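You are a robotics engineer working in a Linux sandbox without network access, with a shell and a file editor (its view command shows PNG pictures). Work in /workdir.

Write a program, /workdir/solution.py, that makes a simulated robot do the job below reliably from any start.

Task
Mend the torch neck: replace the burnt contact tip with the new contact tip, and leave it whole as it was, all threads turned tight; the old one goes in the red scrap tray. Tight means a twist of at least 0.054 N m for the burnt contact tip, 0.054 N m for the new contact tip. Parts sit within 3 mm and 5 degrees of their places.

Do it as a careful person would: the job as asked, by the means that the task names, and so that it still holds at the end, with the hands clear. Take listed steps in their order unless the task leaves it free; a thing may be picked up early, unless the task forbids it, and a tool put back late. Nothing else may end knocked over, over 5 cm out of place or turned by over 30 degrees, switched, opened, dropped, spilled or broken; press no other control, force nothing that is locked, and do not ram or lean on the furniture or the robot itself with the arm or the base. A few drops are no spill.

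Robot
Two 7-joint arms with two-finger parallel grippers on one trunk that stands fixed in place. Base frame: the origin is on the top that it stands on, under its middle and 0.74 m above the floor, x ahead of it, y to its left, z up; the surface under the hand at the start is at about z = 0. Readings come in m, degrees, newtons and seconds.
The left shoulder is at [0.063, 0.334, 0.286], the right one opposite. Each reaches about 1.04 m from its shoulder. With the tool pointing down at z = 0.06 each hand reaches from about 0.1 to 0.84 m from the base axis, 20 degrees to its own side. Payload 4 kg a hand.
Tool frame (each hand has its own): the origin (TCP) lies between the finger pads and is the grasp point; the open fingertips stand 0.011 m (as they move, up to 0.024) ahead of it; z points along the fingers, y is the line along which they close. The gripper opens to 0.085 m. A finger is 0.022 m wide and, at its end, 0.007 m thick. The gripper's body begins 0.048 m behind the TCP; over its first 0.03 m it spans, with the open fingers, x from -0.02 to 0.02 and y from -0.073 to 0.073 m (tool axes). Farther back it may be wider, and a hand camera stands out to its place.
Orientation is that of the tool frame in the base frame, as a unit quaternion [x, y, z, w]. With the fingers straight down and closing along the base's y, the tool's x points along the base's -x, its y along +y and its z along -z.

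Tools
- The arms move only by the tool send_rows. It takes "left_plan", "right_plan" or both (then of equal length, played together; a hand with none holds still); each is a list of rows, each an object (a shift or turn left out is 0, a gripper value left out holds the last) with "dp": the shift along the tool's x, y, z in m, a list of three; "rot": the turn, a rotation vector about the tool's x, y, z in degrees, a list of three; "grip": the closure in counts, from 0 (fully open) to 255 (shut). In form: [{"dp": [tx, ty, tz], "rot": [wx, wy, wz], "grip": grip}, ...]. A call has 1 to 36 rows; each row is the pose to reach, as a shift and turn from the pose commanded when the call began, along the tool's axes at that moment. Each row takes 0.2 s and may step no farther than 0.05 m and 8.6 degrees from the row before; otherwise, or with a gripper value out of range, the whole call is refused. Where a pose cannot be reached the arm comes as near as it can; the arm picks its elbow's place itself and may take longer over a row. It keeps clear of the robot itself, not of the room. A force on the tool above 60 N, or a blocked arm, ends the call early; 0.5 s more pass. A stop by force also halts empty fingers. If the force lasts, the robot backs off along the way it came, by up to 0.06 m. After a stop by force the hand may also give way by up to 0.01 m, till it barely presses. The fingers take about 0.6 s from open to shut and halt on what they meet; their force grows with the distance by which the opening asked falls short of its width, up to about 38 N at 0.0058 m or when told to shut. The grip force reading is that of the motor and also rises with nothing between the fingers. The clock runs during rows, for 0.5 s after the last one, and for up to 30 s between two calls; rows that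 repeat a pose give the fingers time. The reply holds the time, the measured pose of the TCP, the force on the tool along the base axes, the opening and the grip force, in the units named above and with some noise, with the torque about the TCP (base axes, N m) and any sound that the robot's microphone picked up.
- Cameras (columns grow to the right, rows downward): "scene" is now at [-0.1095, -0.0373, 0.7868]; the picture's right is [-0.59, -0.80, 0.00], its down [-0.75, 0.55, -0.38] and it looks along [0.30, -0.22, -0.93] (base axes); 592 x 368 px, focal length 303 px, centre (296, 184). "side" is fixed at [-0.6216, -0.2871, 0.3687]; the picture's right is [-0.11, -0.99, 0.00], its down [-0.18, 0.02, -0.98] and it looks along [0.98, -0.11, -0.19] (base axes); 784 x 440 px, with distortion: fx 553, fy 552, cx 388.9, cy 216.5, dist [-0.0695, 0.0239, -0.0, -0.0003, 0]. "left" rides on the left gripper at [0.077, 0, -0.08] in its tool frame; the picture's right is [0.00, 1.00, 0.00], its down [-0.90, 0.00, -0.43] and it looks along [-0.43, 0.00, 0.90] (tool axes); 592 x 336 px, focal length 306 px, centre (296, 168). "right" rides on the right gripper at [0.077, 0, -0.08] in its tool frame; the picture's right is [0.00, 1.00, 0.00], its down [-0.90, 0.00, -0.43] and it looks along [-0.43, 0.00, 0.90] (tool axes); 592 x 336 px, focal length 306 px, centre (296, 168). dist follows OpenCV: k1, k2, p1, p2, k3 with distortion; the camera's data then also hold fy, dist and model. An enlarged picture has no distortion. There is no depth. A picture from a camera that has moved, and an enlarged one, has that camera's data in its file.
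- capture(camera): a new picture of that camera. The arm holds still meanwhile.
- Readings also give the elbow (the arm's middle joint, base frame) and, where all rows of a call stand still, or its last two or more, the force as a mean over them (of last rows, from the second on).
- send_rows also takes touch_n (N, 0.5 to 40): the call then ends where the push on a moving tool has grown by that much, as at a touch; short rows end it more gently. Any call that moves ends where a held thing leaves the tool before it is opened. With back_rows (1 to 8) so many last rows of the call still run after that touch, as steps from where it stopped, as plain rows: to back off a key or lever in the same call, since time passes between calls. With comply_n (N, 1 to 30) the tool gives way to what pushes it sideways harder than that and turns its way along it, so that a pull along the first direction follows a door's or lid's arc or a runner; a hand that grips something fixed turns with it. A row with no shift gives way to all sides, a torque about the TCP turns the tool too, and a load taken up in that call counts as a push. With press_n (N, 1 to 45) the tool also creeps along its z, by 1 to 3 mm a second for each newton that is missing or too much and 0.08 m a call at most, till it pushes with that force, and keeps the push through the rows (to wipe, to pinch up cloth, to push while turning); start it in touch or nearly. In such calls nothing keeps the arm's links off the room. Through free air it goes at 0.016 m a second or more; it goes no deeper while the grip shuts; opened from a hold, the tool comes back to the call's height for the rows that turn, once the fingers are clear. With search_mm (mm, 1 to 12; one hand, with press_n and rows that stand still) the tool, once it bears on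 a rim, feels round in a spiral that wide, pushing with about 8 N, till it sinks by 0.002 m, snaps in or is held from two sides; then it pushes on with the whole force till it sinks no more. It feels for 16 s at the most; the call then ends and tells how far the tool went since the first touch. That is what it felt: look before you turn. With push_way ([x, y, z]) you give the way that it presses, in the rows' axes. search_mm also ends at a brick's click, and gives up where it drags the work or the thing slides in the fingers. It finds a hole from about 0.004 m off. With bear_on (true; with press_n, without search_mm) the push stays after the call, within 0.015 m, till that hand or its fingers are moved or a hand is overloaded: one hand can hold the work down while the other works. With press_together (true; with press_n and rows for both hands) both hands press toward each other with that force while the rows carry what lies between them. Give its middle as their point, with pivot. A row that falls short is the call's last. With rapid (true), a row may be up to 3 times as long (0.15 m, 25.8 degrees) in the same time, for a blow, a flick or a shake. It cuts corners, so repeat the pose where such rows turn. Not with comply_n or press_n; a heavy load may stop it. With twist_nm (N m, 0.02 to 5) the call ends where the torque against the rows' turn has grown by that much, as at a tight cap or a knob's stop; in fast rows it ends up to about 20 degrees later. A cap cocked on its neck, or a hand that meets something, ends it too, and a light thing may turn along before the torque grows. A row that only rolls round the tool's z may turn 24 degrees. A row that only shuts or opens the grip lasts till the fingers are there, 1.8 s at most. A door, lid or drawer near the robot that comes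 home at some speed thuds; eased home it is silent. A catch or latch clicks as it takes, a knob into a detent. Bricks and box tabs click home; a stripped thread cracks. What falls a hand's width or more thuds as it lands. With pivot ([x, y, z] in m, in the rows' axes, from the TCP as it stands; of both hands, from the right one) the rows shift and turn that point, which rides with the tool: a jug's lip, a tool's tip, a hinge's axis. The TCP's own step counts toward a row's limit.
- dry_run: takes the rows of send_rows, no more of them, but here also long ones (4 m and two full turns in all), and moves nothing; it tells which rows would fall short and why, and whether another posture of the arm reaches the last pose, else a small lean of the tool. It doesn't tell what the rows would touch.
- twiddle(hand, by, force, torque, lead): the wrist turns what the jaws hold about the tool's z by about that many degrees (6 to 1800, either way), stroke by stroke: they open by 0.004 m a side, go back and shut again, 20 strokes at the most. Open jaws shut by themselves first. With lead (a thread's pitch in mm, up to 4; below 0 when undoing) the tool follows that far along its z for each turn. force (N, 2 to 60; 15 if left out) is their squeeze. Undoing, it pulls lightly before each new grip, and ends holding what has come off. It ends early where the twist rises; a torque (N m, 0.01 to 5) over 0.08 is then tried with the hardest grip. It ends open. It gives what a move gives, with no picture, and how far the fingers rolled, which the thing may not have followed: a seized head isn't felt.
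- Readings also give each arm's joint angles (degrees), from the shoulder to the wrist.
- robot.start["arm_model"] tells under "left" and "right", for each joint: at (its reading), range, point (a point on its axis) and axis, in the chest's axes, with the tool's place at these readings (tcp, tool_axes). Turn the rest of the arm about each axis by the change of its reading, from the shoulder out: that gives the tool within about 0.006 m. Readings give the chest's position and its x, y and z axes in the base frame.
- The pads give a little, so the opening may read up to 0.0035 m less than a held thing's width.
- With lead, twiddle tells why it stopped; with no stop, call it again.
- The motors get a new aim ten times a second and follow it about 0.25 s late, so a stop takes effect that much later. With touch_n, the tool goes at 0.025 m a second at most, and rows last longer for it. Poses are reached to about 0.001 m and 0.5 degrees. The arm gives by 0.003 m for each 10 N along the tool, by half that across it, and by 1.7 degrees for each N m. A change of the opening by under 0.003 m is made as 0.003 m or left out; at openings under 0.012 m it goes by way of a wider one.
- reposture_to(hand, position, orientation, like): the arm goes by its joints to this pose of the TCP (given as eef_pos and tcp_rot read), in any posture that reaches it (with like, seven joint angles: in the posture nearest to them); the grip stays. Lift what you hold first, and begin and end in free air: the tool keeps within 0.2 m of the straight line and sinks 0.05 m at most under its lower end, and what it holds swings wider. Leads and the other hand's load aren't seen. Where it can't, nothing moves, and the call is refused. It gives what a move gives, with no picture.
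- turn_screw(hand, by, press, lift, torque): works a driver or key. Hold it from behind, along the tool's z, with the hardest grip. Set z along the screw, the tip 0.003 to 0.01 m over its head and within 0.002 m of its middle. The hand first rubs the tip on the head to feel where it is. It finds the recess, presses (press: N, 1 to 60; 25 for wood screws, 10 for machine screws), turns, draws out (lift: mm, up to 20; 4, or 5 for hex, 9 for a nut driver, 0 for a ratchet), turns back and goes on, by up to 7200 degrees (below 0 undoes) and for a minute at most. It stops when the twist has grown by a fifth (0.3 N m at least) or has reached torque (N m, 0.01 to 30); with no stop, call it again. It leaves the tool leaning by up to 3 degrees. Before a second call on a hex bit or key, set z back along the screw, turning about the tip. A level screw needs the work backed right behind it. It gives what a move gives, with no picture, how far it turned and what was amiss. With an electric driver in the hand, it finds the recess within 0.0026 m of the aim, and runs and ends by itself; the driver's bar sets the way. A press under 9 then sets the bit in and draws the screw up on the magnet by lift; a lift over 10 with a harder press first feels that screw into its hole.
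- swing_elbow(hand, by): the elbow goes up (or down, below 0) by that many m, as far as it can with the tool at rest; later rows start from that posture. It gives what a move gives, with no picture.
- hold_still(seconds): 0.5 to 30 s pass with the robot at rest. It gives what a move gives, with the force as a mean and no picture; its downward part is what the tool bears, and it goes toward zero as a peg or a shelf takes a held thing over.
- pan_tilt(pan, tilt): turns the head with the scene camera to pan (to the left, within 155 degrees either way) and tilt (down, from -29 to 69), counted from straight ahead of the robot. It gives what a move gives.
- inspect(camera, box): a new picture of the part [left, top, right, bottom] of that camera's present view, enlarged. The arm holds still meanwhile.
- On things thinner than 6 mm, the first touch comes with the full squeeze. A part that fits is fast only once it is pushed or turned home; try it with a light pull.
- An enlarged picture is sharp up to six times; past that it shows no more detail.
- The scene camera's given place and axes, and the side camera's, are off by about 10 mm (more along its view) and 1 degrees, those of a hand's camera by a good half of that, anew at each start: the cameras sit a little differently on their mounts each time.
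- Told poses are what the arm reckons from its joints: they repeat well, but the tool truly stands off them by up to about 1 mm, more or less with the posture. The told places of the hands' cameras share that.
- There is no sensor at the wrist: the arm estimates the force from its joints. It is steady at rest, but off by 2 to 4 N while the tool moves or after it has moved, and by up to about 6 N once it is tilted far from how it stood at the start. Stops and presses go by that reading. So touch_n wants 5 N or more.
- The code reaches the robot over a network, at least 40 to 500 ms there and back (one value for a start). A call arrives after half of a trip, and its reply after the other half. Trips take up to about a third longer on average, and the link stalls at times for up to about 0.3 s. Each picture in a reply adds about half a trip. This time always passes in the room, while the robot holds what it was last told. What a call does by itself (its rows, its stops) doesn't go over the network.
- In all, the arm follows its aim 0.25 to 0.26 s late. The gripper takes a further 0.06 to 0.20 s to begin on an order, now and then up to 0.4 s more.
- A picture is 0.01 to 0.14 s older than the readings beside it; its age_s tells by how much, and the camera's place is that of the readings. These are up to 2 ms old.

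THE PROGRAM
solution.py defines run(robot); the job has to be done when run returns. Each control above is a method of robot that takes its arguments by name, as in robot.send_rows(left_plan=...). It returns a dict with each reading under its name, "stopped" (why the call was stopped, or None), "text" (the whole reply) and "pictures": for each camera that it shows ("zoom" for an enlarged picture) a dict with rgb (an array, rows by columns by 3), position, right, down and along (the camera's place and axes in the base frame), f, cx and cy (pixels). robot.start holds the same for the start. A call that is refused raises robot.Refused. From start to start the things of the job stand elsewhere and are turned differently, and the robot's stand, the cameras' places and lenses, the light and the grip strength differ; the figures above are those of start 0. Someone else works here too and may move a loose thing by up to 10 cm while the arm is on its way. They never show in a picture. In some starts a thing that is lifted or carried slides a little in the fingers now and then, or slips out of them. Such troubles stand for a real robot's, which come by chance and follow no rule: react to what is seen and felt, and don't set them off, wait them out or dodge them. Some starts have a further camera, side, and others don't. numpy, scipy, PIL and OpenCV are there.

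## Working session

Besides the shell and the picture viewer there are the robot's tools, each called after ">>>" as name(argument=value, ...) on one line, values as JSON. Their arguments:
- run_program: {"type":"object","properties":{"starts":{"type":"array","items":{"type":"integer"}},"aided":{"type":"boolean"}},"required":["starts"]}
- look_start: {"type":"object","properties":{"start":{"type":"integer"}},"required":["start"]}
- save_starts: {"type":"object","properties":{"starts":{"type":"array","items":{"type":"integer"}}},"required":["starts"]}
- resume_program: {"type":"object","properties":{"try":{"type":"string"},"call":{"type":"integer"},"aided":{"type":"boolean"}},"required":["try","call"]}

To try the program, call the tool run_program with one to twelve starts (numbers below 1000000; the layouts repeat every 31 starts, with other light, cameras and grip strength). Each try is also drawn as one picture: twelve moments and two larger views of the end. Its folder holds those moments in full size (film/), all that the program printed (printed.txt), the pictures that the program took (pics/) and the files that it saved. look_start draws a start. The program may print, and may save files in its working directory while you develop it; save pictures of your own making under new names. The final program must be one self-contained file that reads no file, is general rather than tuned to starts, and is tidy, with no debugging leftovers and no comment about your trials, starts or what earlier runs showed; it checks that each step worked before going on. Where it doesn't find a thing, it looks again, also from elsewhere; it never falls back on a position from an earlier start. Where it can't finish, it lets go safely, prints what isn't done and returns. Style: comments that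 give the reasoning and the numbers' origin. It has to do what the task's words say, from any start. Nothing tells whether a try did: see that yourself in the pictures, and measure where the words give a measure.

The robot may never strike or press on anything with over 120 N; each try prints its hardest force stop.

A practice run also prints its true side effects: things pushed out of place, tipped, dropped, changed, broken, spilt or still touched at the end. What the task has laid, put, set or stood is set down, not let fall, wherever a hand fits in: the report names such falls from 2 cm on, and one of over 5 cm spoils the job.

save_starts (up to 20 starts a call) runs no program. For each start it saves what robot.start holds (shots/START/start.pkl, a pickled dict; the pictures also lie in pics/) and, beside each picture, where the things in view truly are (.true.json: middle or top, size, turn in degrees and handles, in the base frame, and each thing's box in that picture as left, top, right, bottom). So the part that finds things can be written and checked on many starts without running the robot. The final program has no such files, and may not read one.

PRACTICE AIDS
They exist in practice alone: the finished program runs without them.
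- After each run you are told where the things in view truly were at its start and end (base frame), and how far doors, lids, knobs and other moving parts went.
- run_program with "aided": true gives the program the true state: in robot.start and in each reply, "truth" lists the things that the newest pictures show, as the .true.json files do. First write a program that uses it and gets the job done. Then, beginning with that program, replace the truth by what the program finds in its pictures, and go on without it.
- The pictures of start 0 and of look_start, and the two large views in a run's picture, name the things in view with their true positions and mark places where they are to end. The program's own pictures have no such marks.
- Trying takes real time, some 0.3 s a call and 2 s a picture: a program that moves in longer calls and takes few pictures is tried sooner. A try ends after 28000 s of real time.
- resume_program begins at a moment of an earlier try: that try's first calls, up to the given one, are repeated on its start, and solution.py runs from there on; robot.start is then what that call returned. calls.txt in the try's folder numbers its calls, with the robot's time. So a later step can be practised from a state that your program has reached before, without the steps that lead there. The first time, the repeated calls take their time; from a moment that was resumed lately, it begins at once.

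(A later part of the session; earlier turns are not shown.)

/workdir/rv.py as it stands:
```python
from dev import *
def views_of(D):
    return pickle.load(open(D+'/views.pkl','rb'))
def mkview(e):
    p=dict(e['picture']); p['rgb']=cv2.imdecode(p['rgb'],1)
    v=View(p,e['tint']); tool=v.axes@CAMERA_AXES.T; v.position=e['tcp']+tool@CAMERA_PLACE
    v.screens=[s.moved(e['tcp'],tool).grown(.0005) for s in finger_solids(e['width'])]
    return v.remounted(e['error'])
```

```bash
cd /workdir && export OMP_NUM_THREADS=1 OPENBLAS_NUM_THREADS=1; time python3 t36.py c burnt 'short of red'
```

```text
t73 127 TRUE  [0.192 0.143 0.023] t144 | [ 2.1 -7.3 23.5] t3 b-94 s0.60 | [-0.1 -1.   1.9] t145 b110 s0.49 
t73 132 false [0.192 0.143 0.023] t144 |  t98 b0 s0.00 |  t96 b-153 s0.33 
t73 138 false [0.192 0.143 0.023] t144 |  t98 b0 s0.00 |  t5 b-94 s0.16 
t73 166 false [0.192 0.143 0.023] t144 |  t100 b158 s0.14 |  t12 b88 s0.16 
t73 191 false [0.192 0.143 0.023] t144 |  t5 b163 s0.20 |  t104 b142 s0.19 
t73 198 false [0.192 0.143 0.023] t144 |  t98 b0 s0.00 |  t96 b-87 s0.23 
t73 220 false [0.192 0.143 0.023] t144 |  t132 b-177 s0.19 |  t98 b95 s0.16 
t73 229 false [0.192 0.143 0.023] t144 |  t116 b179 s0.19 |  t112 b92 s0.19 
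t74 100 false [0.099 0.131 0.012] t98 |  t90 b79 s0.07 |  t88 b75 s0.27 
t74 105 false [0.099 0.131 0.012] t98 |  t1 b-88 s0.29 |  t97 b72 s0.34 
t74 112 false [0.099 0.131 0.012] t98 |  t95 b-90 s0.07 |  t83 b94 s0.20 
t74 130 false [0.099 0.131 0.012] t98 |  t1 b-163 s0.00 |  t96 b28 s0.23 
t74 133 false [0.099 0.131 0.012] t98 |  t98 b0 s0.00 |  t14 b36 s0.22 
t74 140 false [0.099 0.131 0.012] t98 |  t98 b0 s0.00 |  t98 b37 s0.26 
t74 157 false [0.099 0.131 0.012] t98 |  t98 b0 s0.00 |  t104 b-135 s0.24 
t74 161 false [0.099 0.131 0.012] t98 |  t98 b0 s0.00 |  t99 b36 s0.31 
t74 190 false [0.099 0.131 0.012] t98 |  t78 b6 s0.10 |  t20 b156 s0.18 
t74 215 false [0.099 0.131 0.012] t98 |  t11 b171 s0.09 |  t69 b-17 s0.30 
t74 222 false [0.099 0.131 0.012] t98 |  t96 b119 s0.12 |  t104 b-20 s0.20 
t74 240 false [0.099 0.131 0.012] t98 |  t98 b0 s0.00 |  t8 b-164 s0.10 
t74 250 false [0.099 0.131 0.012] t98 |  t4 b98 s0.12 |  t99 b-1 s0.29 
t74 255 false [0.099 0.131 0.012] t98 |  t69 b180 s0.01 |  t113 b54 s0.16 
t74 265 TRUE  [0.099 0.131 0.012] t98 | [ 0.5 -1.3 -1.4] t89 b-86 s0.25 | [-1.7 -0.4 -2.4] t97 b-89 s0.67 
t74 267 TRUE  [0.099 0.131 0.012] t98 | [ 1.  -0.2 -0.2] t101 b-92 s0.30 | [-1.7 -0.3 -2.8] t98 b-90 s0.71 
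t74 274 false [0.099 0.131 0.012] t98 |  t1 b104 s0.20 |  t2 b177 s0.11 
t74 279 false [0.099 0.131 0.012] t98 |  t3 b-63 s0.30 |  t88 b-0 s0.27 
t74 286 false [0.099 0.131 0.012] t98 |  t96 b-59 s0.11 |  t2 b-133 s0.13 
t74 293 false [0.099 0.131 0.012] t98 |  t2 b-28 s0.23 |  t51 b167 s0.15 
t74 305 false [0.099 0.131 0.012] t98 |  t43 b-108 s0.27 |  t97 b176 s0.53 
t74 312 false [0.099 0.131 0.012] t98 |  t102 b157 s0.10 |  t2 b71 s0.11 
t74 324 false [0.099 0.131 0.012] t98 |  t113 b0 s0.00 |  t101 b170 s0.11 
t74 326 false [0.099 0.131 0.012] t98 |  t2 b-96 s0.28 |  t90 b90 s0.34 
t74 331 false [0.099 0.131 0.012] t98 |  t119 b0 s0.00 |  t3 b31 s0.31 
t74 336 TRUE  [0.099 0.131 0.012] t98 | [-1.1  0.6 -1.5] t106 b-87 s0.35 | [-0.3  1.  -2.8] t98 b-89 s0.65 
t74 348 false [0.099 0.131 0.012] t98 |  t56 b63 s0.04 |  t103 b-86 s0.36 
t74 355 false [0.099 0.131 0.012] t98 |  t98 b0 s0.00 |  t98 b0 s0.00 
t74 360 false [0.099 0.131 0.012] t98 |  t98 b0 s0.00 |  t97 b-165 s0.03 
t74 370 false [0.099 0.131 0.012] t98 |  t99 b-67 s0.18 |  t1 b117 s0.24 
t74 377 false [0.099 0.131 0.012] t98 |  t4 b93 s0.09 |  t1 b46 s0.18 
t74 394 false [0.099 0.131 0.012] t98 |  t2 b-73 s0.00 |  t2 b15 s0.27 
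t74 408 false [0.099 0.131 0.012] t98 |  t1 b160 s0.20 |  t3 b-41 s0.23 
t74 413 false [0.099 0.131 0.012] t98 |  t40 b14 s0.23 |  t2 b43 s0.19 
t74 425 false [0.099 0.131 0.012] t98 |  t120 b105 s0.23 |  t56 b-90 s0.20 
t74 432 false [0.099 0.131 0.012] t98 |  t130 b-18 s0.04 |  t0 b41 s0.26 
t74 443 false [0.099 0.131 0.012] t98 |  t107 b-156 s0.14 |  t106 b-156 s0.18 
t74 450 false [0.099 0.131 0.012] t98 |  t127 b0 s0.00 |  t1 b-166 s0.37 
t74 472 false [0.099 0.131 0.012] t98 |  t94 b-99 s0.11 |  t90 b-90 s0.24 
t74 474 false [0.099 0.131 0.012] t98 |  t4 b13 s0.09 |  t89 b-0 s0.34 
t74 484 false [0.099 0.131 0.012] t98 |  t100 b-74 s0.16 |  t3 b-136 s0.23 
t74 489 false [0.099 0.131 0.012] t98 |  t132 b93 s0.21 |  t96 b-92 s0.29 
t74 498 false [0.099 0.131 0.012] t98 |  t98 b-82 s0.04 |  t128 b45 s0.21 
t74 511 false [0.099 0.131 0.012] t98 |  t101 b-121 s0.03 |  t133 b9 s0.22 
t74 516 false [0.099 0.131 0.012] t98 |  t101 b-58 s0.03 |  t9 b28 s0.23 
t74 524 false [0.099 0.131 0.012] t98 |  t98 b0 s0.00 |  t97 b-4 s0.23 
t74 526 false [0.099 0.131 0.012] t98 |  t130 b-118 s0.01 |  t84 b108 s0.16 
t74 531 false [0.099 0.131 0.012] t98 |  t51 b-77 s0.06 |  t135 b44 s0.18 
t74 536 false [0.099 0.131 0.012] t98 |  t10 b22 s0.26 |  t12 b-145 s0.22 
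t74 541 false [0.099 0.131 0.012] t98 |  t91 b-1 s0.01 |  t6 b-140 s0.24 
t74 546 false [0.099 0.131 0.012] t98 |  t100 b-83 s0.01 |  t3 b-74 s0.17 
t74 558 false [0.099 0.131 0.012] t98 |  t51 b21 s0.01 |  t93 b1 s0.23 
t74 565 false [0.099 0.131 0.012] t98 |  t102 b93 s0.17 |  t82 b-175 s0.57 
t74 577 false [0.099 0.131 0.012] t98 |  t101 b-58 s0.04 |  t107 b-18 s0.04 
t74 582 TRUE  [0.099 0.131 0.012] t98 | [ 0.3  1.2 -0.4] t104 b-93 s0.33 | [-2.2  1.3 -2.4] t98 b-89 s0.78 
t74 587 false [0.099 0.131 0.012] t98 |  t63 b-0 s0.08 |  t5 b151 s0.20 
t74 604 false [0.099 0.131 0.012] t98 |  t129 b-61 s0.19 |  t98 b-68 s0.25 
t74 611 false [0.099 0.131 0.012] t98 |  t87 b-77 s0.01 |  t3 b38 s0.26 
t74 623 false [0.099 0.131 0.012] t98 |  t54 b39 s0.05 |  t130 b-163 s0.05 
t74 631 false [0.099 0.131 0.012] t98 |  t97 b121 s0.02 |  t98 b117 s0.02 
t74 641 TRUE  [0.099 0.131 0.012] t98 | [-1.6 -0.2 -0.2] t99 b-87 s0.35 | [-0.6 -0.3 -2.3] t97 b-89 s0.59 
t74 649 false [0.099 0.131 0.012] t98 |  t1 b73 s0.29 |  t12 b-97 s0.24 
t74 654 false [0.099 0.131 0.012] t98 |  t4 b-30 s0.10 |  t135 b-38 s0.23 
t74 667 false [0.099 0.131 0.012] t98 |  t130 b-37 s0.03 |  t64 b-178 s0.23 
t74 672 false [0.099 0.131 0.012] t98 |  t90 b99 s0.01 |  t9 b30 s0.37 
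t74 680 false [0.099 0.131 0.012] t98 |  t98 b0 s0.00 |  t97 b-3 s0.21 
t74 687 false [0.099 0.131 0.012] t98 |  t129 b-49 s0.21 |  t95 b-0 s0.29 
t74 699 false [0.099 0.131 0.012] t98 |  t59 b-142 s0.03 |  t102 b-86 s0.27 
t74 701 false [0.099 0.131 0.012] t98 |  t90 b23 s0.21 |  t3 b-137 s0.18 
t74 713 false [0.099 0.131 0.012] t98 |  t129 b-62 s0.09 |  t97 b-164 s0.29 
t74 723 false [0.099 0.131 0.012] t98 |  t102 b-2 s0.26 |  t3 b76 s0.26 
t74 735 false [0.099 0.131 0.012] t98 |  t104 b-21 s0.03 |  t106 b1 s0.02 
t74 740 TRUE  [0.099 0.131 0.012] t98 | [-0.8  1.1 -2.5] t100 b-90 s0.31 | [-1.6  1.2 -1.8] t98 b-89 s0.83 
t74 745 false [0.099 0.131 0.012] t98 |  t98 b0 s0.00 |  t98 b0 s0.00 
t74 762 false [0.099 0.131 0.012] t98 |  t129 b-62 s0.19 |  t53 b110 s0.19 
t74 764 TRUE  [0.099 0.131 0.012] t98 | [-4.6 -6.2 13.3] t5 b80 s0.31 | [-0.6  0.4 -0.6] t99 b-89 s0.71 
t74 776 false [0.099 0.131 0.012] t98 |  t130 b-142 s0.05 |  t51 b19 s0.04 
t74 784 false [0.099 0.131 0.012] t98 |  t98 b0 s0.00 |  t97 b101 s0.01 
t74 794 TRUE  [0.099 0.131 0.012] t98 | [-1.6 -0.1 -0.1] t98 b-88 s0.32 | [-0.6 -0.3 -3. ] t97 b-89 s0.59 
t75 96 TRUE  [ 0.115 -0.075  0.008] t98 | [-0.2 -1.5 -4.6] t102 b64 s0.50 | [-0.1 -0.5 -0.8] t99 b63 s0.94 
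t75 102 TRUE  [ 0.115 -0.075  0.008] t98 | [ 2.1  2.7 -5.7] t98 b64 s0.67 | [ 0.6  0.1 -1.3] t99 b64 s0.83 
t75 126 false [ 0.2   -0.364  0.012] t98 |  t98 b0 s0.00 |  t97 b-87 s0.26 
t75 129 false [ 0.2   -0.364  0.012] t98 |  t3 b54 s0.09 |  t3 b-52 s0.16 
t75 134 false [ 0.2   -0.364  0.012] t98 |  t100 b96 s0.04 |  t94 b-99 s0.25 
t75 154 false [ 0.2   -0.364  0.012] t98 |  t98 b-80 s0.00 |  t96 b133 s0.18 
t75 157 false [ 0.2   -0.364  0.012] t98 |  t96 b-43 s0.03 |  t92 b-21 s0.08 
t75 162 false [ 0.2   -0.364  0.012] t98 |  t98 b-177 s0.00 |  t14 b167 s0.24 
t75 179 false [ 0.2   -0.364  0.012] t98 |  t97 b-138 s0.03 |  t82 b-133 s0.22 
t75 182 false [ 0.2   -0.364  0.012] t98 |  t97 b-144 s0.15 |  t101 b-143 s0.35 
t75 188 false [ 0.2   -0.364  0.012] t98 |  t97 b35 s0.14 |  t115 b58 s0.21 
t75 199 false [ 0.2   -0.364  0.012] t98 |  t99 b-144 s0.13 |  t98 b14 s0.18 
t75 202 false [ 0.2   -0.364  0.012] t98 |  t99 b56 s0.08 |  t110 b-152 s0.32 
t75 207 false [ 0.2   -0.364  0.012] t98 |  t3 b-118 s0.10 |  t97 b20 s0.20 
t75 235 false [ 0.2   -0.364  0.012] t98 |  t8 b-158 s0.21 |  t12 b-116 s0.28 
t75 266 false [ 0.2   -0.364  0.012] t98 |  t4 b-137 s0.05 |  t12 b-22 s0.28 
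t75 273 false [ 0.2   -0.364  0.012] t98 |  t98 b0 s0.00 |  t98 b-41 s0.16 
t75 292 false [ 0.2   -0.364  0.012] t98 |  t47 b-51 s0.21 |  t102 b123 s0.17 
t75 302 false [ 0.2   -0.364  0.012] t98 |  t1 b93 s0.35 |  t88 b-150 s0.18 
t77 102 false [ 0.076 -0.153  0.008] t98 |  t98 b0 s0.00 |  t5 b146 s0.16 
t77 112 false [ 0.076 -0.153  0.008] t98 |  t71 b0 s0.00 |  t129 b-163 s0.07 
t77 124 false [ 0.076 -0.153  0.008] t98 |  t100 b118 s0.01 |  t87 b-34 s0.16 
t77 126 false [ 0.076 -0.153  0.008] t98 |  t98 b0 s0.00 |  t103 b-125 s0.18 
t77 136 false [ 0.076 -0.153  0.008] t98 |  t130 b0 s0.00 |  t18 b-122 s0.11 
t77 138 false [ 0.076 -0.153  0.008] t98 |  t98 b0 s0.00 |  t97 b24 s0.12 
t77 155 false [ 0.076 -0.153  0.008] t98 |  t91 b164 s0.03 |  t52 b45 s0.45 
t77 161 false [ 0.076 -0.153  0.008] t98 |  t97 b-42 s0.14 |  t4 b-145 s0.18 
t77 181 false [ 0.076 -0.153  0.008] t98 |  t97 b121 s0.00 |  t95 b-146 s0.12 
t77 183 false [ 0.076 -0.153  0.008] t98 |  t2 b76 s0.01 |  t110 b134 s0.25 
t77 190 false [ 0.076 -0.153  0.008] t98 |  t130 b-178 s0.08 |  t44 b22 s0.49 
t77 192 false [ 0.076 -0.153  0.008] t98 |  t99 b112 s0.08 |  t97 b-75 s0.12 
t77 197 false [ 0.076 -0.153  0.008] t98 |  t97 b163 s0.02 |  t124 b-114 s0.33 
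t77 199 false [ 0.076 -0.153  0.008] t98 |  t56 b0 s0.00 |  t7 b-44 s0.24 
t77 221 false [ 0.076 -0.153  0.008] t98 |  t95 b-68 s0.19 |  t53 b108 s0.16 
t77 228 false [ 0.076 -0.153  0.008] t98 |  t98 b0 s0.00 |  t97 b72 s0.19 
t77 240 false [ 0.076 -0.153  0.008] t98 |  t133 b-7 s0.11 |  t127 b14 s0.26 
t77 242 false [ 0.076 -0.153  0.008] t98 |  t50 b0 s0.00 |  t90 b-151 s0.11 
t77 254 false [ 0.076 -0.153  0.008] t98 |  t96 b-58 s0.10 |  t92 b0 s0.16 
t77 259 false [ 0.076 -0.153  0.008] t98 |  t97 b-68 s0.15 |  t91 b116 s0.24 
t77 271 false [ 0.076 -0.153  0.008] t98 |  t96 b-154 s0.24 |  t105 b56 s0.18 
t77 273 false [ 0.076 -0.153  0.008] t98 |  t4 b-115 s0.10 |  t118 b70 s0.09 
t78 107 false [ 0.186 -0.152  0.008] t98 |  t98 b39 s0.09 |  t98 b41 s0.06 
t78 122 false [ 0.186 -0.152  0.008] t98 |  t108 b-127 s0.10 |  t111 b-161 s0.39 
t78 124 false [ 0.186 -0.152  0.008] t98 |  t102 b-136 s0.09 |  t111 b-160 s0.44 
t78 131 false [ 0.186 -0.152  0.008] t98 |  t130 b0 s0.00 |  t68 b44 s0.15 
t78 136 false [ 0.186 -0.152  0.008] t98 |  t130 b0 s0.00 |  t98 b45 s0.19 
t78 144 false [ 0.186 -0.152  0.008] t98 |  t4 b-49 s0.09 |  t3 b-17 s0.19 
t78 151 false [ 0.186 -0.152  0.008] t98 |  t9 b-112 s0.09 |  t100 b129 s0.18 
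t78 176 false [ 0.186 -0.152  0.008] t98 |  t13 b-133 s0.15 |  t107 b81 s0.34 
t79 103 false [ 0.267 -0.389  0.012] t98 |  t98 b81 s0.04 |  t97 b142 s0.23 
t79 108 false [ 0.267 -0.389  0.012] t98 |  t97 b-102 s0.02 |  t94 b-33 s0.29 
t79 115 false [ 0.267 -0.389  0.012] t98 |  t98 b40 s0.00 |  t1 b46 s0.18 
t79 132 false [ 0.267 -0.389  0.012] t98 |  t82 b-126 s0.05 |  t94 b-35 s0.31 
t79 135 false [ 0.267 -0.389  0.012] t98 |  t94 b80 s0.06 |  t92 b-35 s0.31 
t79 142 false [ 0.267 -0.389  0.012] t98 |  t0 b-41 s0.05 |  t98 b-33 s0.32 
t79 164 false [ 0.267 -0.389  0.012] t98 |  t98 b0 s0.00 |  t99 b126 s0.21 
t79 167 false [ 0.267 -0.389  0.012] t98 |  t98 b0 s0.00 |  t9 b-86 s0.12 
t79 174 false [ 0.267 -0.389  0.012] t98 |  t98 b0 s0.00 |  t4 b120 s0.28 
t79 203 false [ 0.267 -0.389  0.012] t98 |  t5 b-62 s0.27 |  t6 b-140 s0.21 
t79 232 false [ 0.267 -0.389  0.012] t98 |  t6 b26 s0.21 |  t55 b-173 s0.31 
t79 239 false [ 0.267 -0.389  0.012] t98 |  t97 b98 s0.14 |  t97 b59 s0.12 
t79 255 false [ 0.267 -0.389  0.012] t98 |  t3 b38 s0.12 |  t5 b-37 s0.35 
t79 262 false [ 0.267 -0.389  0.012] t98 |  t97 b-20 s0.03 |  t109 b-71 s0.18 
t79 264 false [ 0.267 -0.389  0.012] t98 |  t2 b-103 s0.05 |  t99 b55 s0.21 
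t79 274 false [ 0.267 -0.389  0.012] t98 |  t108 b0 s0.00 |  t2 b-96 s0.22 
t79 281 false [ 0.267 -0.389  0.012] t98 |  t71 b0 s0.00 |  t136 b-114 s0.26 
t79 289 false [ 0.267 -0.389  0.012] t98 |  t71 b0 s0.00 |  t127 b-159 s0.23 
t79 294 false [ 0.267 -0.389  0.012] t98 |  t111 b0 s0.00 |  t96 b135 s0.30 
t79 301 false [ 0.267 -0.389  0.012] t98 |  t2 b159 s0.17 |  t2 b114 s0.32 
t79 306 false [ 0.267 -0.389  0.012] t98 |  t98 b0 s0.00 |  t98 b0 s0.00 
t79 311 false [ 0.267 -0.389  0.012] t98 |  t91 b141 s0.01 |  t108 b178 s0.19 
t79 323 false [ 0.267 -0.389  0.012] t98 |  t2 b-59 s0.07 |  t12 b164 s0.31 
t79 330 false [ 0.267 -0.389  0.012] t98 |  t98 b0 s0.00 |  t99 b114 s0.10 
t79 335 false [ 0.267 -0.389  0.012] t98 |  t2 b-82 s0.06 |  t7 b-116 s0.30 
t79 340 false [ 0.267 -0.389  0.012] t98 |  t90 b0 s0.00 |  t116 b-132 s0.26 
t79 348 false [ 0.267 -0.389  0.012] t98 |  t53 b154 s0.08 |  t97 b-31 s0.14 
t79 350 TRUE  [ 0.267 -0.389  0.012] t98 | [ 1.1  0.9 -1. ] t96 b91 s0.35 | [-0.2 -0.1 -3.5] t97 b91 s0.78 
t79 360 false [ 0.267 -0.389  0.012] t98 |  t101 b-57 s0.04 |  t94 b-88 s0.13 
t79 367 false [ 0.267 -0.389  0.012] t98 |  t97 b162 s0.10 |  t100 b81 s0.24 
t79 379 false [ 0.267 -0.389  0.012] t98 |  t97 b137 s0.04 |  t98 b147 s0.17 
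t79 381 TRUE  [ 0.267 -0.389  0.012] t98 | [-1.4  1.  -1. ] t99 b103 s0.25 | [ 0.5  0.5 -1.8] t98 b91 s0.64 
t79 393 false [ 0.267 -0.389  0.012] t98 |  t97 b-18 s0.03 |  t100 b-129 s0.24 
t79 400 false [ 0.267 -0.389  0.012] t98 |  t96 b-142 s0.21 |  t98 b-131 s0.17 
t79 402 false [ 0.267 -0.389  0.012] t98 |  t98 b0 s0.00 |  t2 b-176 s0.16 
t79 408 false [ 0.267 -0.389  0.012] t98 |  t5 b-149 s0.31 |  t111 b-84 s0.34 
t79 423 false [ 0.267 -0.389  0.012] t98 |  t98 b-180 s0.02 |  t119 b-135 s0.31 
t79 425 false [ 0.267 -0.389  0.012] t98 |  t98 b180 s0.04 |  t99 b126 s0.23 
t79 432 false [ 0.267 -0.389  0.012] t98 |  t97 b141 s0.04 |  t105 b157 s0.32 
t79 434 false [ 0.267 -0.389  0.012] t98 |  t97 b-40 s0.01 |  t102 b-103 s0.25 
t79 446 false [ 0.267 -0.389  0.012] t98 |  t98 b157 s0.05 |  t7 b-124 s0.35 
t79 453 false [ 0.267 -0.389  0.012] t98 |  t98 b-162 s0.03 |  t98 b-93 s0.12 
t79 463 false [ 0.267 -0.389  0.012] t98 |  t43 b2 s0.16 |  t104 b-152 s0.36 
t79 465 false [ 0.267 -0.389  0.012] t98 |  t2 b-159 s0.09 |  t2 b-72 s0.22 
t79 473 false [ 0.267 -0.389  0.012] t98 |  t108 b0 s0.00 |  t1 b128 s0.22 
t79 480 false [ 0.267 -0.389  0.012] t98 |  t90 b0 s0.00 |  t100 b-150 s0.22 
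t79 492 false [ 0.267 -0.389  0.012] t98 |  t60 b0 s0.00 |  t124 b177 s0.10 
t79 499 false [ 0.267 -0.389  0.012] t98 |  t71 b0 s0.00 |  t129 b-137 s0.33 
t79 506 false [ 0.267 -0.389  0.012] t98 |  t101 b-176 s0.12 |  t102 b-64 s0.50 
t79 508 false [ 0.267 -0.389  0.012] t98 |  t95 b-179 s0.16 |  t100 b81 s0.26 
t79 520 false [ 0.267 -0.389  0.012] t98 |  t109 b0 s0.00 |  t3 b73 s0.18 
t79 527 false [ 0.267 -0.389  0.012] t98 |  t72 b1 s0.01 |  t112 b-173 s0.17 
t79 537 false [ 0.267 -0.389  0.012] t98 |  t50 b0 s0.00 |  t128 b163 s0.26 
t79 544 false [ 0.267 -0.389  0.012] t98 |  t97 b141 s0.03 |  t97 b-89 s0.12 
t79 556 false [ 0.267 -0.389  0.012] t98 |  t102 b7 s0.03 |  t91 b-1 s0.07 
t79 563 false [ 0.267 -0.389  0.012] t98 |  t52 b114 s0.06 |  t128 b-135 s0.19 
< truncated lines 193-220 >
...6 false [ 0.111 -0.09   0.014] t63 |  t1 b-51 s0.14 |  t132 b77 s0.23 
t80 158 false [ 0.111 -0.09   0.014] t63 |  t50 b0 s0.00 |  t1 b-66 s0.22 
t80 160 false [ 0.111 -0.09   0.014] t63 |  t51 b102 s0.02 |  t6 b139 s0.15 
t80 177 false [ 0.111 -0.09   0.014] t63 |  t98 b0 s0.00 |  t4 b157 s0.14 
t80 196 false [ 0.111 -0.09   0.014] t63 |  t135 b121 s0.26 |  t131 b139 s0.29 
t80 229 false [ 0.111 -0.09   0.014] t63 |  t113 b38 s0.12 |  t90 b-155 s0.10 
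t80 246 false [ 0.111 -0.09   0.014] t63 |  t98 b0 s0.00 |  t101 b12 s0.12 
t80 253 false [ 0.111 -0.09   0.014] t63 |  t2 b132 s0.16 |  t132 b78 s0.22 
t80 265 false [ 0.111 -0.09   0.014] t63 |  t50 b0 s0.00 |  t1 b-45 s0.17 
t80 267 false [ 0.111 -0.09   0.014] t63 |  t130 b-40 s0.01 |  t8 b151 s0.13 
t80 284 false [ 0.111 -0.09   0.014] t63 |  t4 b-107 s0.31 |  t7 b-65 s0.35 
t80 303 false [ 0.111 -0.09   0.014] t63 |  t96 b119 s0.15 |  t102 b174 s0.55 
t80 308 false [ 0.111 -0.09   0.014] t63 |  t105 b-173 s0.24 |  t94 b1 s0.31 
t80 317 false [ 0.111 -0.09   0.014] t63 |  t98 b0 s0.00 |  t128 b163 s0.06 
t80 327 false [ 0.111 -0.09   0.014] t63 |  t97 b82 s0.01 |  t94 b-103 s0.17 
t80 334 false [ 0.111 -0.09   0.014] t63 |  t98 b0 s0.00 |  t97 b-3 s0.05 
t80 346 false [ 0.111 -0.09   0.014] t63 |  t98 b-180 s0.09 |  t132 b124 s0.56 
t80 353 false [ 0.111 -0.09   0.014] t63 |  t97 b-60 s0.01 |  t42 b5 s0.13 
t80 383 false [ 0.111 -0.09   0.014] t63 |  t129 b30 s0.03 |  t35 b115 s0.49 
t80 401 false [ 0.111 -0.09   0.014] t63 |  t94 b156 s0.08 |  t106 b-1 s0.10 
t80 406 false [ 0.111 -0.09   0.014] t63 |  t99 b-163 s0.13 |  t4 b22 s0.35 
t80 423 false [ 0.111 -0.09   0.014] t63 |  t98 b0 s0.00 |  t101 b-4 s0.21 
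t80 425 false [ 0.111 -0.09   0.014] t63 |  t98 b0 s0.00 |  t7 b3 s0.20 
t80 445 false [ 0.111 -0.09   0.014] t63 |  t61 b-11 s0.19 |  t61 b-178 s0.14 
t80 447 false [ 0.111 -0.09   0.014] t63 |  t55 b72 s0.13 |  t92 b-98 s0.21 
t81 101 false [ 0.295 -0.439  0.012] t98 |  t98 b0 s0.00 |  t1 b175 s0.10 
t81 107 false [ 0.295 -0.439  0.012] t98 |  t1 b153 s0.00 |  t96 b177 s0.19 
t81 129 false [ 0.295 -0.439  0.012] t98 |  t98 b0 s0.00 |  t93 b101 s0.14 
t81 132 false [ 0.295 -0.439  0.012] t98 |  t97 b100 s0.01 |  t93 b88 s0.32 
t81 138 false [ 0.295 -0.439  0.012] t98 |  t97 b-81 s0.02 |  t95 b90 s0.28 
t81 157 false [ 0.295 -0.439  0.012] t98 |  t98 b0 s0.00 |  t95 b88 s0.26 
t81 163 false [ 0.295 -0.439  0.012] t98 |  t97 b-81 s0.01 |  t99 b86 s0.25 
t81 205 false [ 0.295 -0.439  0.012] t98 |  t11 b-162 s0.16 |  t12 b-136 s0.29 
t81 234 false [ 0.295 -0.439  0.012] t98 |  t11 b-177 s0.14 |  t60 b122 s0.38 
t81 241 false [ 0.295 -0.439  0.012] t98 |  t97 b35 s0.13 |  t99 b-103 s0.13 
t81 261 false [ 0.295 -0.439  0.012] t98 |  t98 b0 s0.00 |  t95 b-77 s0.14 
t81 268 false [ 0.295 -0.439  0.012] t98 |  t100 b-153 s0.09 |  t97 b-73 s0.19 
t81 276 false [ 0.295 -0.439  0.012] t98 |  t111 b0 s0.00 |  t98 b-45 s0.22 
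t81 281 false [ 0.295 -0.439  0.012] t98 |  t73 b0 s0.00 |  t130 b-146 s0.26 
t81 289 false [ 0.295 -0.439  0.012] t98 |  t52 b0 s0.00 |  t124 b177 s0.29 
t81 291 false [ 0.295 -0.439  0.012] t98 |  t112 b0 s0.00 |  t5 b148 s0.26 
t81 301 false [ 0.295 -0.439  0.012] t98 |  t98 b0 s0.00 |  t91 b104 s0.21 
t81 306 false [ 0.295 -0.439  0.012] t98 |  t98 b0 s0.00 |  t97 b-82 s0.19 
t81 313 false [ 0.295 -0.439  0.012] t98 |  t2 b-52 s0.04 |  t8 b51 s0.28 
t81 335 false [ 0.295 -0.439  0.012] t98 |  t98 b0 s0.00 |  t97 b-29 s0.14 
t81 338 false [ 0.295 -0.439  0.012] t98 |  t98 b0 s0.00 |  t98 b137 s0.25 
t81 342 false [ 0.295 -0.439  0.012] t98 |  t98 b0 s0.00 |  t6 b129 s0.26 
t81 361 false [ 0.295 -0.439  0.012] t98 |  t52 b-44 s0.21 |  t52 b-95 s0.23 
t81 371 false [ 0.295 -0.439  0.012] t98 |  t56 b-45 s0.28 |  t116 b98 s0.18 
118 93 false [ 0.12  -0.181  0.067] t0 |  t98 b0 s0.00 |  t14 b-118 s0.10 
118 100 false [ 0.12  -0.181  0.067] t0 |  t130 b161 s0.02 |  t108 b-115 s0.21 
118 113 false [ 0.12  -0.181  0.067] t0 |  t95 b-127 s0.18 |  t103 b57 s0.22 
118 115 false [ 0.12  -0.181  0.067] t0 |  t95 b-77 s0.11 |  t92 b145 s0.16 
118 122 false [ 0.12  -0.181  0.067] t0 |  t58 b88 s0.26 |  t59 b87 s0.30 
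118 134 false [ 0.12  -0.181  0.067] t0 |  t7 b179 s0.17 |  t6 b133 s0.20 
118 146 false [ 0.12  -0.181  0.067] t0 |  t114 b16 s0.21 |  t3 b54 s0.42 
118 152 false [ 0.12  -0.181  0.067] t0 |  t4 b-89 s0.27 |  t113 b-134 s0.36 
118 164 false [ 0.12  -0.181  0.067] t0 |  t98 b0 s0.00 |  t11 b-158 s0.22 
118 184 false [ 0.12  -0.181  0.067] t0 |  t130 b22 s0.01 |  t98 b-3 s0.21 
118 196 false [ 0.12  -0.181  0.067] t0 |  t106 b1 s0.10 |  t105 b13 s0.03 
118 201 false [ 0.12  -0.181  0.067] t0 |  t135 b161 s0.01 |  t115 b-118 s0.20 
118 219 false [ 0.12  -0.181  0.067] t0 |  t100 b1 s0.02 |  t96 b0 s0.12 
118 236 false [ 0.12  -0.181  0.067] t0 |  t130 b20 s0.01 |  t98 b-3 s0.20 
118 256 false [ 0.12  -0.181  0.067] t0 |  t102 b-145 s0.20 |  t95 b179 s0.21 
118 266 false [ 0.12  -0.181  0.067] t0 |  t54 b-160 s0.01 |  t99 b-2 s0.20 
118 282 false [ 0.12  -0.181  0.067] t0 |  t97 b-56 s0.04 |  t132 b139 s0.11 
118 297 false [ 0.12  -0.181  0.067] t0 |  t106 b-7 s0.11 |  t105 b12 s0.04 
118 302 false [ 0.12  -0.181  0.067] t0 |  t51 b0 s0.01 |  t117 b-119 s0.21 
118 310 false [ 0.12  -0.181  0.067] t0 |  t98 b0 s0.00 |  t73 b-13 s0.12 
118 322 false [ 0.12  -0.181  0.067] t0 |  t96 b-60 s0.09 |  t97 b-66 s0.07 
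118 352 false [ 0.12  -0.181  0.067] t0 |  t101 b-34 s0.23 |  t94 b179 s0.22 
118 362 false [ 0.12  -0.181  0.067] t0 |  t130 b16 s0.01 |  t99 b-3 s0.23 

120 94 TRUE  [ 0.104 -0.254  0.008] t98 | [ 0.  -3.3 -2.3] t104 b-91 s0.30 | [-0.2 -0.1  0.4] t97 b-90 s0.93 
120 99 TRUE  [ 0.104 -0.254  0.008] t98 | [-2.3 -1.1 -7.8] t93 b-89 s0.56 | [0.3 0.2 0.3] t97 b-90 s0.96 
120 105 TRUE  [ 0.104 -0.254  0.008] t98 | [-0.5 -7.9 -0.8] t96 b-78 s0.25 | [-0.1  0.8  0.9] t97 b-90 s0.87 
120 129 TRUE  [0.126 0.002 0.008] t98 | [ 0.1  1.9 -3.1] t102 b72 s0.49 | [-0.   0.2 -0.5] t97 b72 s0.80 
120 144 false [0.126 0.002 0.008] t98 |  t102 b-119 s0.13 |  t2 b-146 s0.12 
120 154 false [0.126 0.002 0.008] t98 |  t98 b0 s0.00 |  t11 b131 s0.13 
120 169 false [0.126 0.002 0.008] t98 |  t98 b0 s0.00 |  t97 b84 s0.12 
120 179 false [0.126 0.002 0.008] t98 |  t128 b-6 s0.03 |  t130 b-4 s0.05 
120 184 false [0.126 0.002 0.008] t98 |  t136 b-165 s0.12 |  t98 b-176 s0.14 
120 196 false [0.126 0.002 0.008] t98 |  t98 b-60 s0.01 |  t9 b16 s0.16 
120 209 false [0.126 0.002 0.008] t98 |  t98 b0 s0.00 |  t97 b-9 s0.16 
120 221 TRUE  [0.126 0.002 0.008] t98 | [ 2.3  0.8 -2.5] t107 b69 s0.34 | [ 0.6 -1.1  0. ] t97 b72 s0.77 
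120 226 TRUE  [0.126 0.002 0.008] t98 | [-0.3 -0.1 -2.3] t98 b71 s0.50 | [ 0.  -0.1 -0.7] t96 b72 s0.86 
120 233 TRUE  [0.126 0.002 0.008] t98 | [ 0.2 -0.1 -0.6] t99 b71 s0.47 | [-0.1  0.1  0.6] t98 b71 s0.78 
120 250 false [ 0.437 -0.098 -0.732] t98 |  t98 b0 s0.00 |  t6 b-25 s0.33 
120 257 false [ 0.437 -0.098 -0.732] t98 |  t48 b22 s0.10 |  t100 b13 s0.17 
120 272 false [ 0.437 -0.098 -0.732] t98 |  t99 b93 s0.21 |  t3 b-152 s0.15 
120 280 false [ 0.437 -0.098 -0.732] t98 |  t98 b0 s0.00 |  t98 b-103 s0.09 
120 293 false [ 0.437 -0.098 -0.732] t98 |  t98 b6 s0.05 |  t98 b-3 s0.21 
120 300 false [ 0.437 -0.098 -0.732] t98 |  t92 b-57 s0.10 |  t134 b79 s0.38 
120 312 false [ 0.437 -0.098 -0.732] t98 |  t2 b104 s0.07 |  t3 b-148 s0.26 
120 319 false [ 0.437 -0.098 -0.732] t98 |  t98 b0 s0.00 |  t4 b-120 s0.09 
120 339 false [ 0.437 -0.098 -0.732] t98 |  t98 b0 s0.00 |  t100 b131 s0.11 
120 346 false [ 0.437 -0.098 -0.732] t98 |  t2 b14 s0.06 |  t99 b73 s0.09 
120 351 false [ 0.437 -0.098 -0.732] t98 |  t98 b1 s0.13 |  t95 b-180 s0.19 
120 358 false [ 0.437 -0.098 -0.732] t98 |  t50 b0 s0.00 |  t30 b3 s0.17 
120 366 false [ 0.437 -0.098 -0.732] t98 |  t81 b138 s0.05 |  t5 b173 s0.43 
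120 371 false [ 0.437 -0.098 -0.732] t98 |  t127 b-33 s0.17 |  t38 b119 s0.55 
120 384 false [ 0.437 -0.098 -0.732] t98 |  t97 b-175 s0.01 |  t100 b-6 s0.07 
120 389 false [ 0.437 -0.098 -0.732] t98 |  t98 b0 s0.00 |  t100 b87 s0.19 
120 401 false [ 0.437 -0.098 -0.732] t98 |  t98 b0 s0.00 |  t9 b43 s0.18 
120 413 false [ 0.437 -0.098 -0.732] t98 |  t3 b-97 s0.27 |  t85 b103 s0.21 
120 420 false [ 0.437 -0.098 -0.732] t98 |  t3 b126 s0.02 |  t95 b-88 s0.16 
120 430 false [ 0.437 -0.098 -0.732] t98 |  t98 b0 s0.00 |  t91 b-178 s0.13 
120 437 false [ 0.437 -0.098 -0.732] t98 |  t4 b151 s0.03 |  t117 b35 s0.34 
120 449 false [ 0.437 -0.098 -0.732] t98 |  t98 b-42 s0.13 |  t97 b84 s0.23 
120 459 false [ 0.437 -0.098 -0.732] t98 |  t98 b0 s0.00 |  t96 b-12 s0.16 
120 461 false [ 0.437 -0.098 -0.732] t98 |  t98 b0 s0.00 |  t98 b0 s0.00 
120 468 false [ 0.437 -0.098 -0.732] t98 |  t98 b0 s0.00 |  t95 b179 s0.20 
120 475 false [ 0.437 -0.098 -0.732] t98 |  t4 b93 s0.06 |  t101 b7 s0.09 
120 487 false [ 0.437 -0.098 -0.732] t98 |  t98 b0 s0.00 |  t106 b127 s0.10 
120 494 false [ 0.437 -0.098 -0.732] t98 |  t52 b0 s0.00 |  t1 b-4 s0.21 
120 509 false [ 0.437 -0.098 -0.732] t98 |  t130 b0 s0.00 |  t2 b156 s0.01 
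120 517 false [ 0.437 -0.098 -0.732] t98 |  t96 b20 s0.00 |  t7 b-66 s0.33 
120 522 false [ 0.437 -0.098 -0.732] t98 |  t128 b36 s0.18 |  t35 b-117 s0.57 
120 527 false [ 0.437 -0.098 -0.732] t98 |  t101 b29 s0.13 |  t1 b-50 s0.13 
120 542 false [ 0.437 -0.098 -0.732] t98 |  t50 b0 s0.00 |  t6 b-157 s0.21 
120 562 false [ 0.437 -0.098 -0.732] t98 |  t98 b0 s0.00 |  t98 b-149 s0.08 
120 574 false [ 0.437 -0.098 -0.732] t98 |  t95 b117 s0.01 |  t102 b-1 s0.34 
120 581 false [ 0.437 -0.098 -0.732] t98 |  t97 b-88 s0.05 |  t85 b0 s0.25 
120 593 false [ 0.437 -0.098 -0.732] t98 |  t96 b-160 s0.09 |  t99 b-2 s0.25 
120 605 false [ 0.437 -0.098 -0.732] t98 |  t98 b-3 s0.17 |  t97 b1 s0.35 
120 612 false [ 0.437 -0.098 -0.732] t98 |  t97 b40 s0.01 |  t95 b81 s0.13 
120 614 false [ 0.437 -0.098 -0.732] t98 |  t50 b0 s0.00 |  t59 b77 s0.21 
120 629 false [ 0.437 -0.098 -0.732] t98 |  t51 b-180 s0.01 |  t126 b0 s0.00 
121 114 TRUE  [ 0.176 -0.193  0.008] t98 | [-1.5  1.5 -5.1] t93 b-129 s0.45 | [-0.3  0.6 -0.9] t98 b-131 s0.88 
121 117 TRUE  [ 0.176 -0.193  0.008] t98 | [ 0.7  2.1 -5.4] t97 b-130 s0.71 | [-0.1  0.8 -1.1] t98 b-130 s0.98 
121 124 TRUE  [ 0.176 -0.193  0.008] t98 | [ 2.   2.5 -4.6] t98 b-130 s0.79 | [ 0.1  0.4 -0.8] t99 b-130 s0.98 
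121 144 TRUE  [ 0.154 -0.075  0.008] t98 | [ 3.3  2.5 -2.8] t105 b57 s0.32 | [0.2 0.2 0.2] t97 b57 s0.96 
121 147 TRUE  [ 0.154 -0.075  0.008] t98 | [ 1.3  0.  -5.6] t91 b59 s0.48 | [ 0.2  0.5 -0.6] t98 b57 s0.96 
121 152 TRUE  [ 0.154 -0.075  0.008] t98 | [ 0.4 -0.8 -2.8] t100 b55 s0.54 | [-0.1  0.1 -0.3] t98 b57 s0.95 
121 169 false [ 0.238 -0.175  0.008] t98 |  t101 b-26 s0.12 |  t6 b-51 s0.58 
121 176 TRUE  [ 0.238 -0.175  0.008] t98 | [ 0.7  1.9 -3.5] t99 b-63 s0.63 | [ 0.5  0.7 -0.7] t98 b-64 s0.92 
121 180 TRUE  [ 0.238 -0.175  0.008] t98 | [-1.   4.7 -5.3] t99 b-64 s0.81 | [ 0.6  0.9 -0.3] t98 b-64 s0.98 
121 204 false [ 0.763 -0.377 -0.732] t98 |  t98 b0 s0.00 |  t3 b177 s0.20 
121 211 false [ 0.763 -0.377 -0.732] t98 |  t4 b-34 s0.03 |  t11 b-155 s0.09 
121 218 false [ 0.763 -0.377 -0.732] t98 |  t98 b0 s0.00 |  t100 b104 s0.12 
121 228 false [ 0.763 -0.377 -0.732] t98 |  t98 b-84 s0.23 |  t52 b-73 s0.12 
121 235 false [ 0.763 -0.377 -0.732] t98 |  t97 b-1 s0.03 |  t100 b-6 s0.15 
121 245 false [ 0.763 -0.377 -0.732] t98 |  t67 b-0 s0.00 |  t89 b-81 s0.20 
121 252 false [ 0.763 -0.377 -0.732] t98 |  t96 b160 s0.00 |  t83 b79 s0.21 
121 262 false [ 0.763 -0.377 -0.732] t98 |  t98 b1 s0.01 |  t98 b4 s0.11 
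121 267 false [ 0.763 -0.377 -0.732] t98 |  t0 b-107 s0.01 |  t70 b21 s0.52 
121 282 false [ 0.763 -0.377 -0.732] t98 |  t105 b81 s0.16 |  t2 b-159 s0.33 
122 105 TRUE  [ 0.127 -0.117  0.008] t98 | [-0.8 -3.3 -7.5] t103 b-83 s0.57 | [-0.2 -0.9 -2.3] t96 b-82 s0.88 
122 108 TRUE  [ 0.127 -0.117  0.008] t98 | [-1.3  0.9 -5.2] t100 b-83 s0.64 | [-0.3 -0.1 -1.3] t98 b-82 s0.90 
122 112 TRUE  [ 0.127 -0.117  0.008] t98 | [ 0.5  4.8 -6.3] t97 b-83 s0.74 | [ 0.2  0.8 -1.8] t100 b-82 s0.92 
122 142 false [-0.033 -0.192  0.008] t98 |  t96 b-37 s0.07 |  t110 b-130 s0.19 
122 149 TRUE  [-0.033 -0.192  0.008] t98 | [-2.   2.9 -0.1] t83 b123 s0.31 | [-0.  -0.5 -0.5] t97 b135 s0.58 
122 161 false [-0.033 -0.192  0.008] t98 |  t103 b141 s0.11 |  t110 b-146 s0.40 
122 163 false [-0.033 -0.192  0.008] t98 |  t105 b-48 s0.10 |  t8 b-59 s0.12 
122 175 false [-0.033 -0.192  0.008] t98 |  t98 b0 s0.00 |  t11 b112 s0.15 
122 190 false [-0.033 -0.192  0.008] t98 |  t90 b0 s0.00 |  t127 b-136 s0.14 
122 197 false [-0.033 -0.192  0.008] t98 |  t54 b144 s0.11 |  t96 b-55 s0.19 
122 202 false [-0.033 -0.192  0.008] t98 |  t98 b0 s0.00 |  t4 b88 s0.11 
122 204 false [-0.033 -0.192  0.008] t98 |  t94 b127 s0.06 |  t110 b138 s0.18 
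122 214 TRUE  [-0.033 -0.192  0.008] t98 | [-0.9  2.7 -0.5] t81 b120 s0.26 | [ 0.9 -0.1 -1.2] t102 b133 s0.46 
123 96 TRUE  [ 0.037 -0.063  0.008] t98 | [-2.   0.3 -4.3] t99 b31 s0.59 | [-1.2  0.1 -1.7] t98 b31 s0.92 
123 101 TRUE  [ 0.037 -0.063  0.008] t98 | [-0.6  2.5 -7.1] t94 b30 s0.54 | [-0.7  0.7 -1.2] t96 b30 s0.92 
123 108 TRUE  [ 0.037 -0.063  0.008] t98 | [-3.1  6.6 -7.7] t92 b26 s0.51 | [-1.   1.3 -1.1] t97 b30 s0.81 
123 133 TRUE  [ 0.027 -0.063  0.008] t98 | [ 0.6  1.3 -4.9] t101 b-143 s0.58 | [-0.2  0.9 -0.4] t99 b-144 s0.93 
123 138 TRUE  [ 0.027 -0.063  0.008] t98 | [ 1.2  4.1 -5.4] t96 b-143 s0.67 | [-0.5  1.3 -0.6] t99 b-144 s0.94 
123 145 TRUE  [ 0.027 -0.063  0.008] t98 | [-2.1  8.  -7.5] t103 b-149 s0.53 | [-0.8  1.2 -0.3] t99 b-144 s0.93 
123 162 TRUE  [ 0.221 -0.168  0.008] t98 | [-0.5  2.  -5.3] t99 b-122 s0.61 | [-0.4  0.9 -0.4] t98 b-122 s0.97 
123 166 TRUE  [ 0.221 -0.168  0.008] t98 | [ 1.6  3.8 -5.3] t98 b-122 s0.71 | [-0.3  0.9 -0.3] t99 b-122 s0.95 
123 185 TRUE  [ 0.113 -0.037  0.008] t98 | [ 1.   2.8 -6.5] t99 b-153 s0.68 | [-0.8  0.7 -0.6] t98 b-153 s0.93 
123 187 false [ 0.113 -0.037  0.008] t98 |  t123 b3 s0.07 |  t123 b-65 s0.40 
123 198 TRUE  [ 0.113 -0.037  0.008] t98 | [-1.5  1.7 -4.9] t95 b-152 s0.56 | [-0.8  0.6 -1.3] t98 b-153 s0.90 
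123 203 TRUE  [ 0.113 -0.037  0.008] t98 | [-0.6 -0.9 -4.8] t90 b-155 s0.46 | [-0.7 -0.2 -1.1] t98 b-153 s0.84 
123 210 TRUE  [ 0.113 -0.037  0.008] t98 | [ 2.   2.8 -4.3] t98 b-153 s0.69 | [-0.3  0.4 -0. ] t99 b-153 s0.95 
123 225 TRUE  [ 0.115 -0.041  0.008] t98 | [ 0.2  0.9 -3.8] t96 b-151 s0.55 | [-0.   0.5 -0.6] t98 b-151 s0.93 
123 230 TRUE  [ 0.115 -0.041  0.008] t98 | [ 1.3  3.  -4.9] t97 b-150 s0.66 | [-0.2  0.5 -0.4] t98 b-151 s0.99 
123 237 TRUE  [ 0.115 -0.041  0.008] t98 | [-2.6 -0.1 -4. ] t106 b-151 s0.46 | [-0.3  0.3 -0.5] t97 b-150 s0.98 
123 251 TRUE  [ 0.115 -0.041  0.008] t98 | [-1.3  0.9 -7.8] t92 b-150 s0.55 | [-0.1  0.5 -0.3] t97 b-151 s0.94 
123 256 TRUE  [ 0.115 -0.041  0.008] t98 | [-1.5  3.4 -5.2] t92 b-148 s0.55 | [-0.2  1.1 -0.9] t99 b-151 s0.82 
123 263 TRUE  [ 0.115 -0.041  0.008] t98 | [-3.1 -0.2 -7.4] t98 b-150 s0.49 | [-0.3  0.  -0.4] t97 b-150 s0.98 
real	2m40.163s
user	4m57.243s
sys	0m0.702s
```

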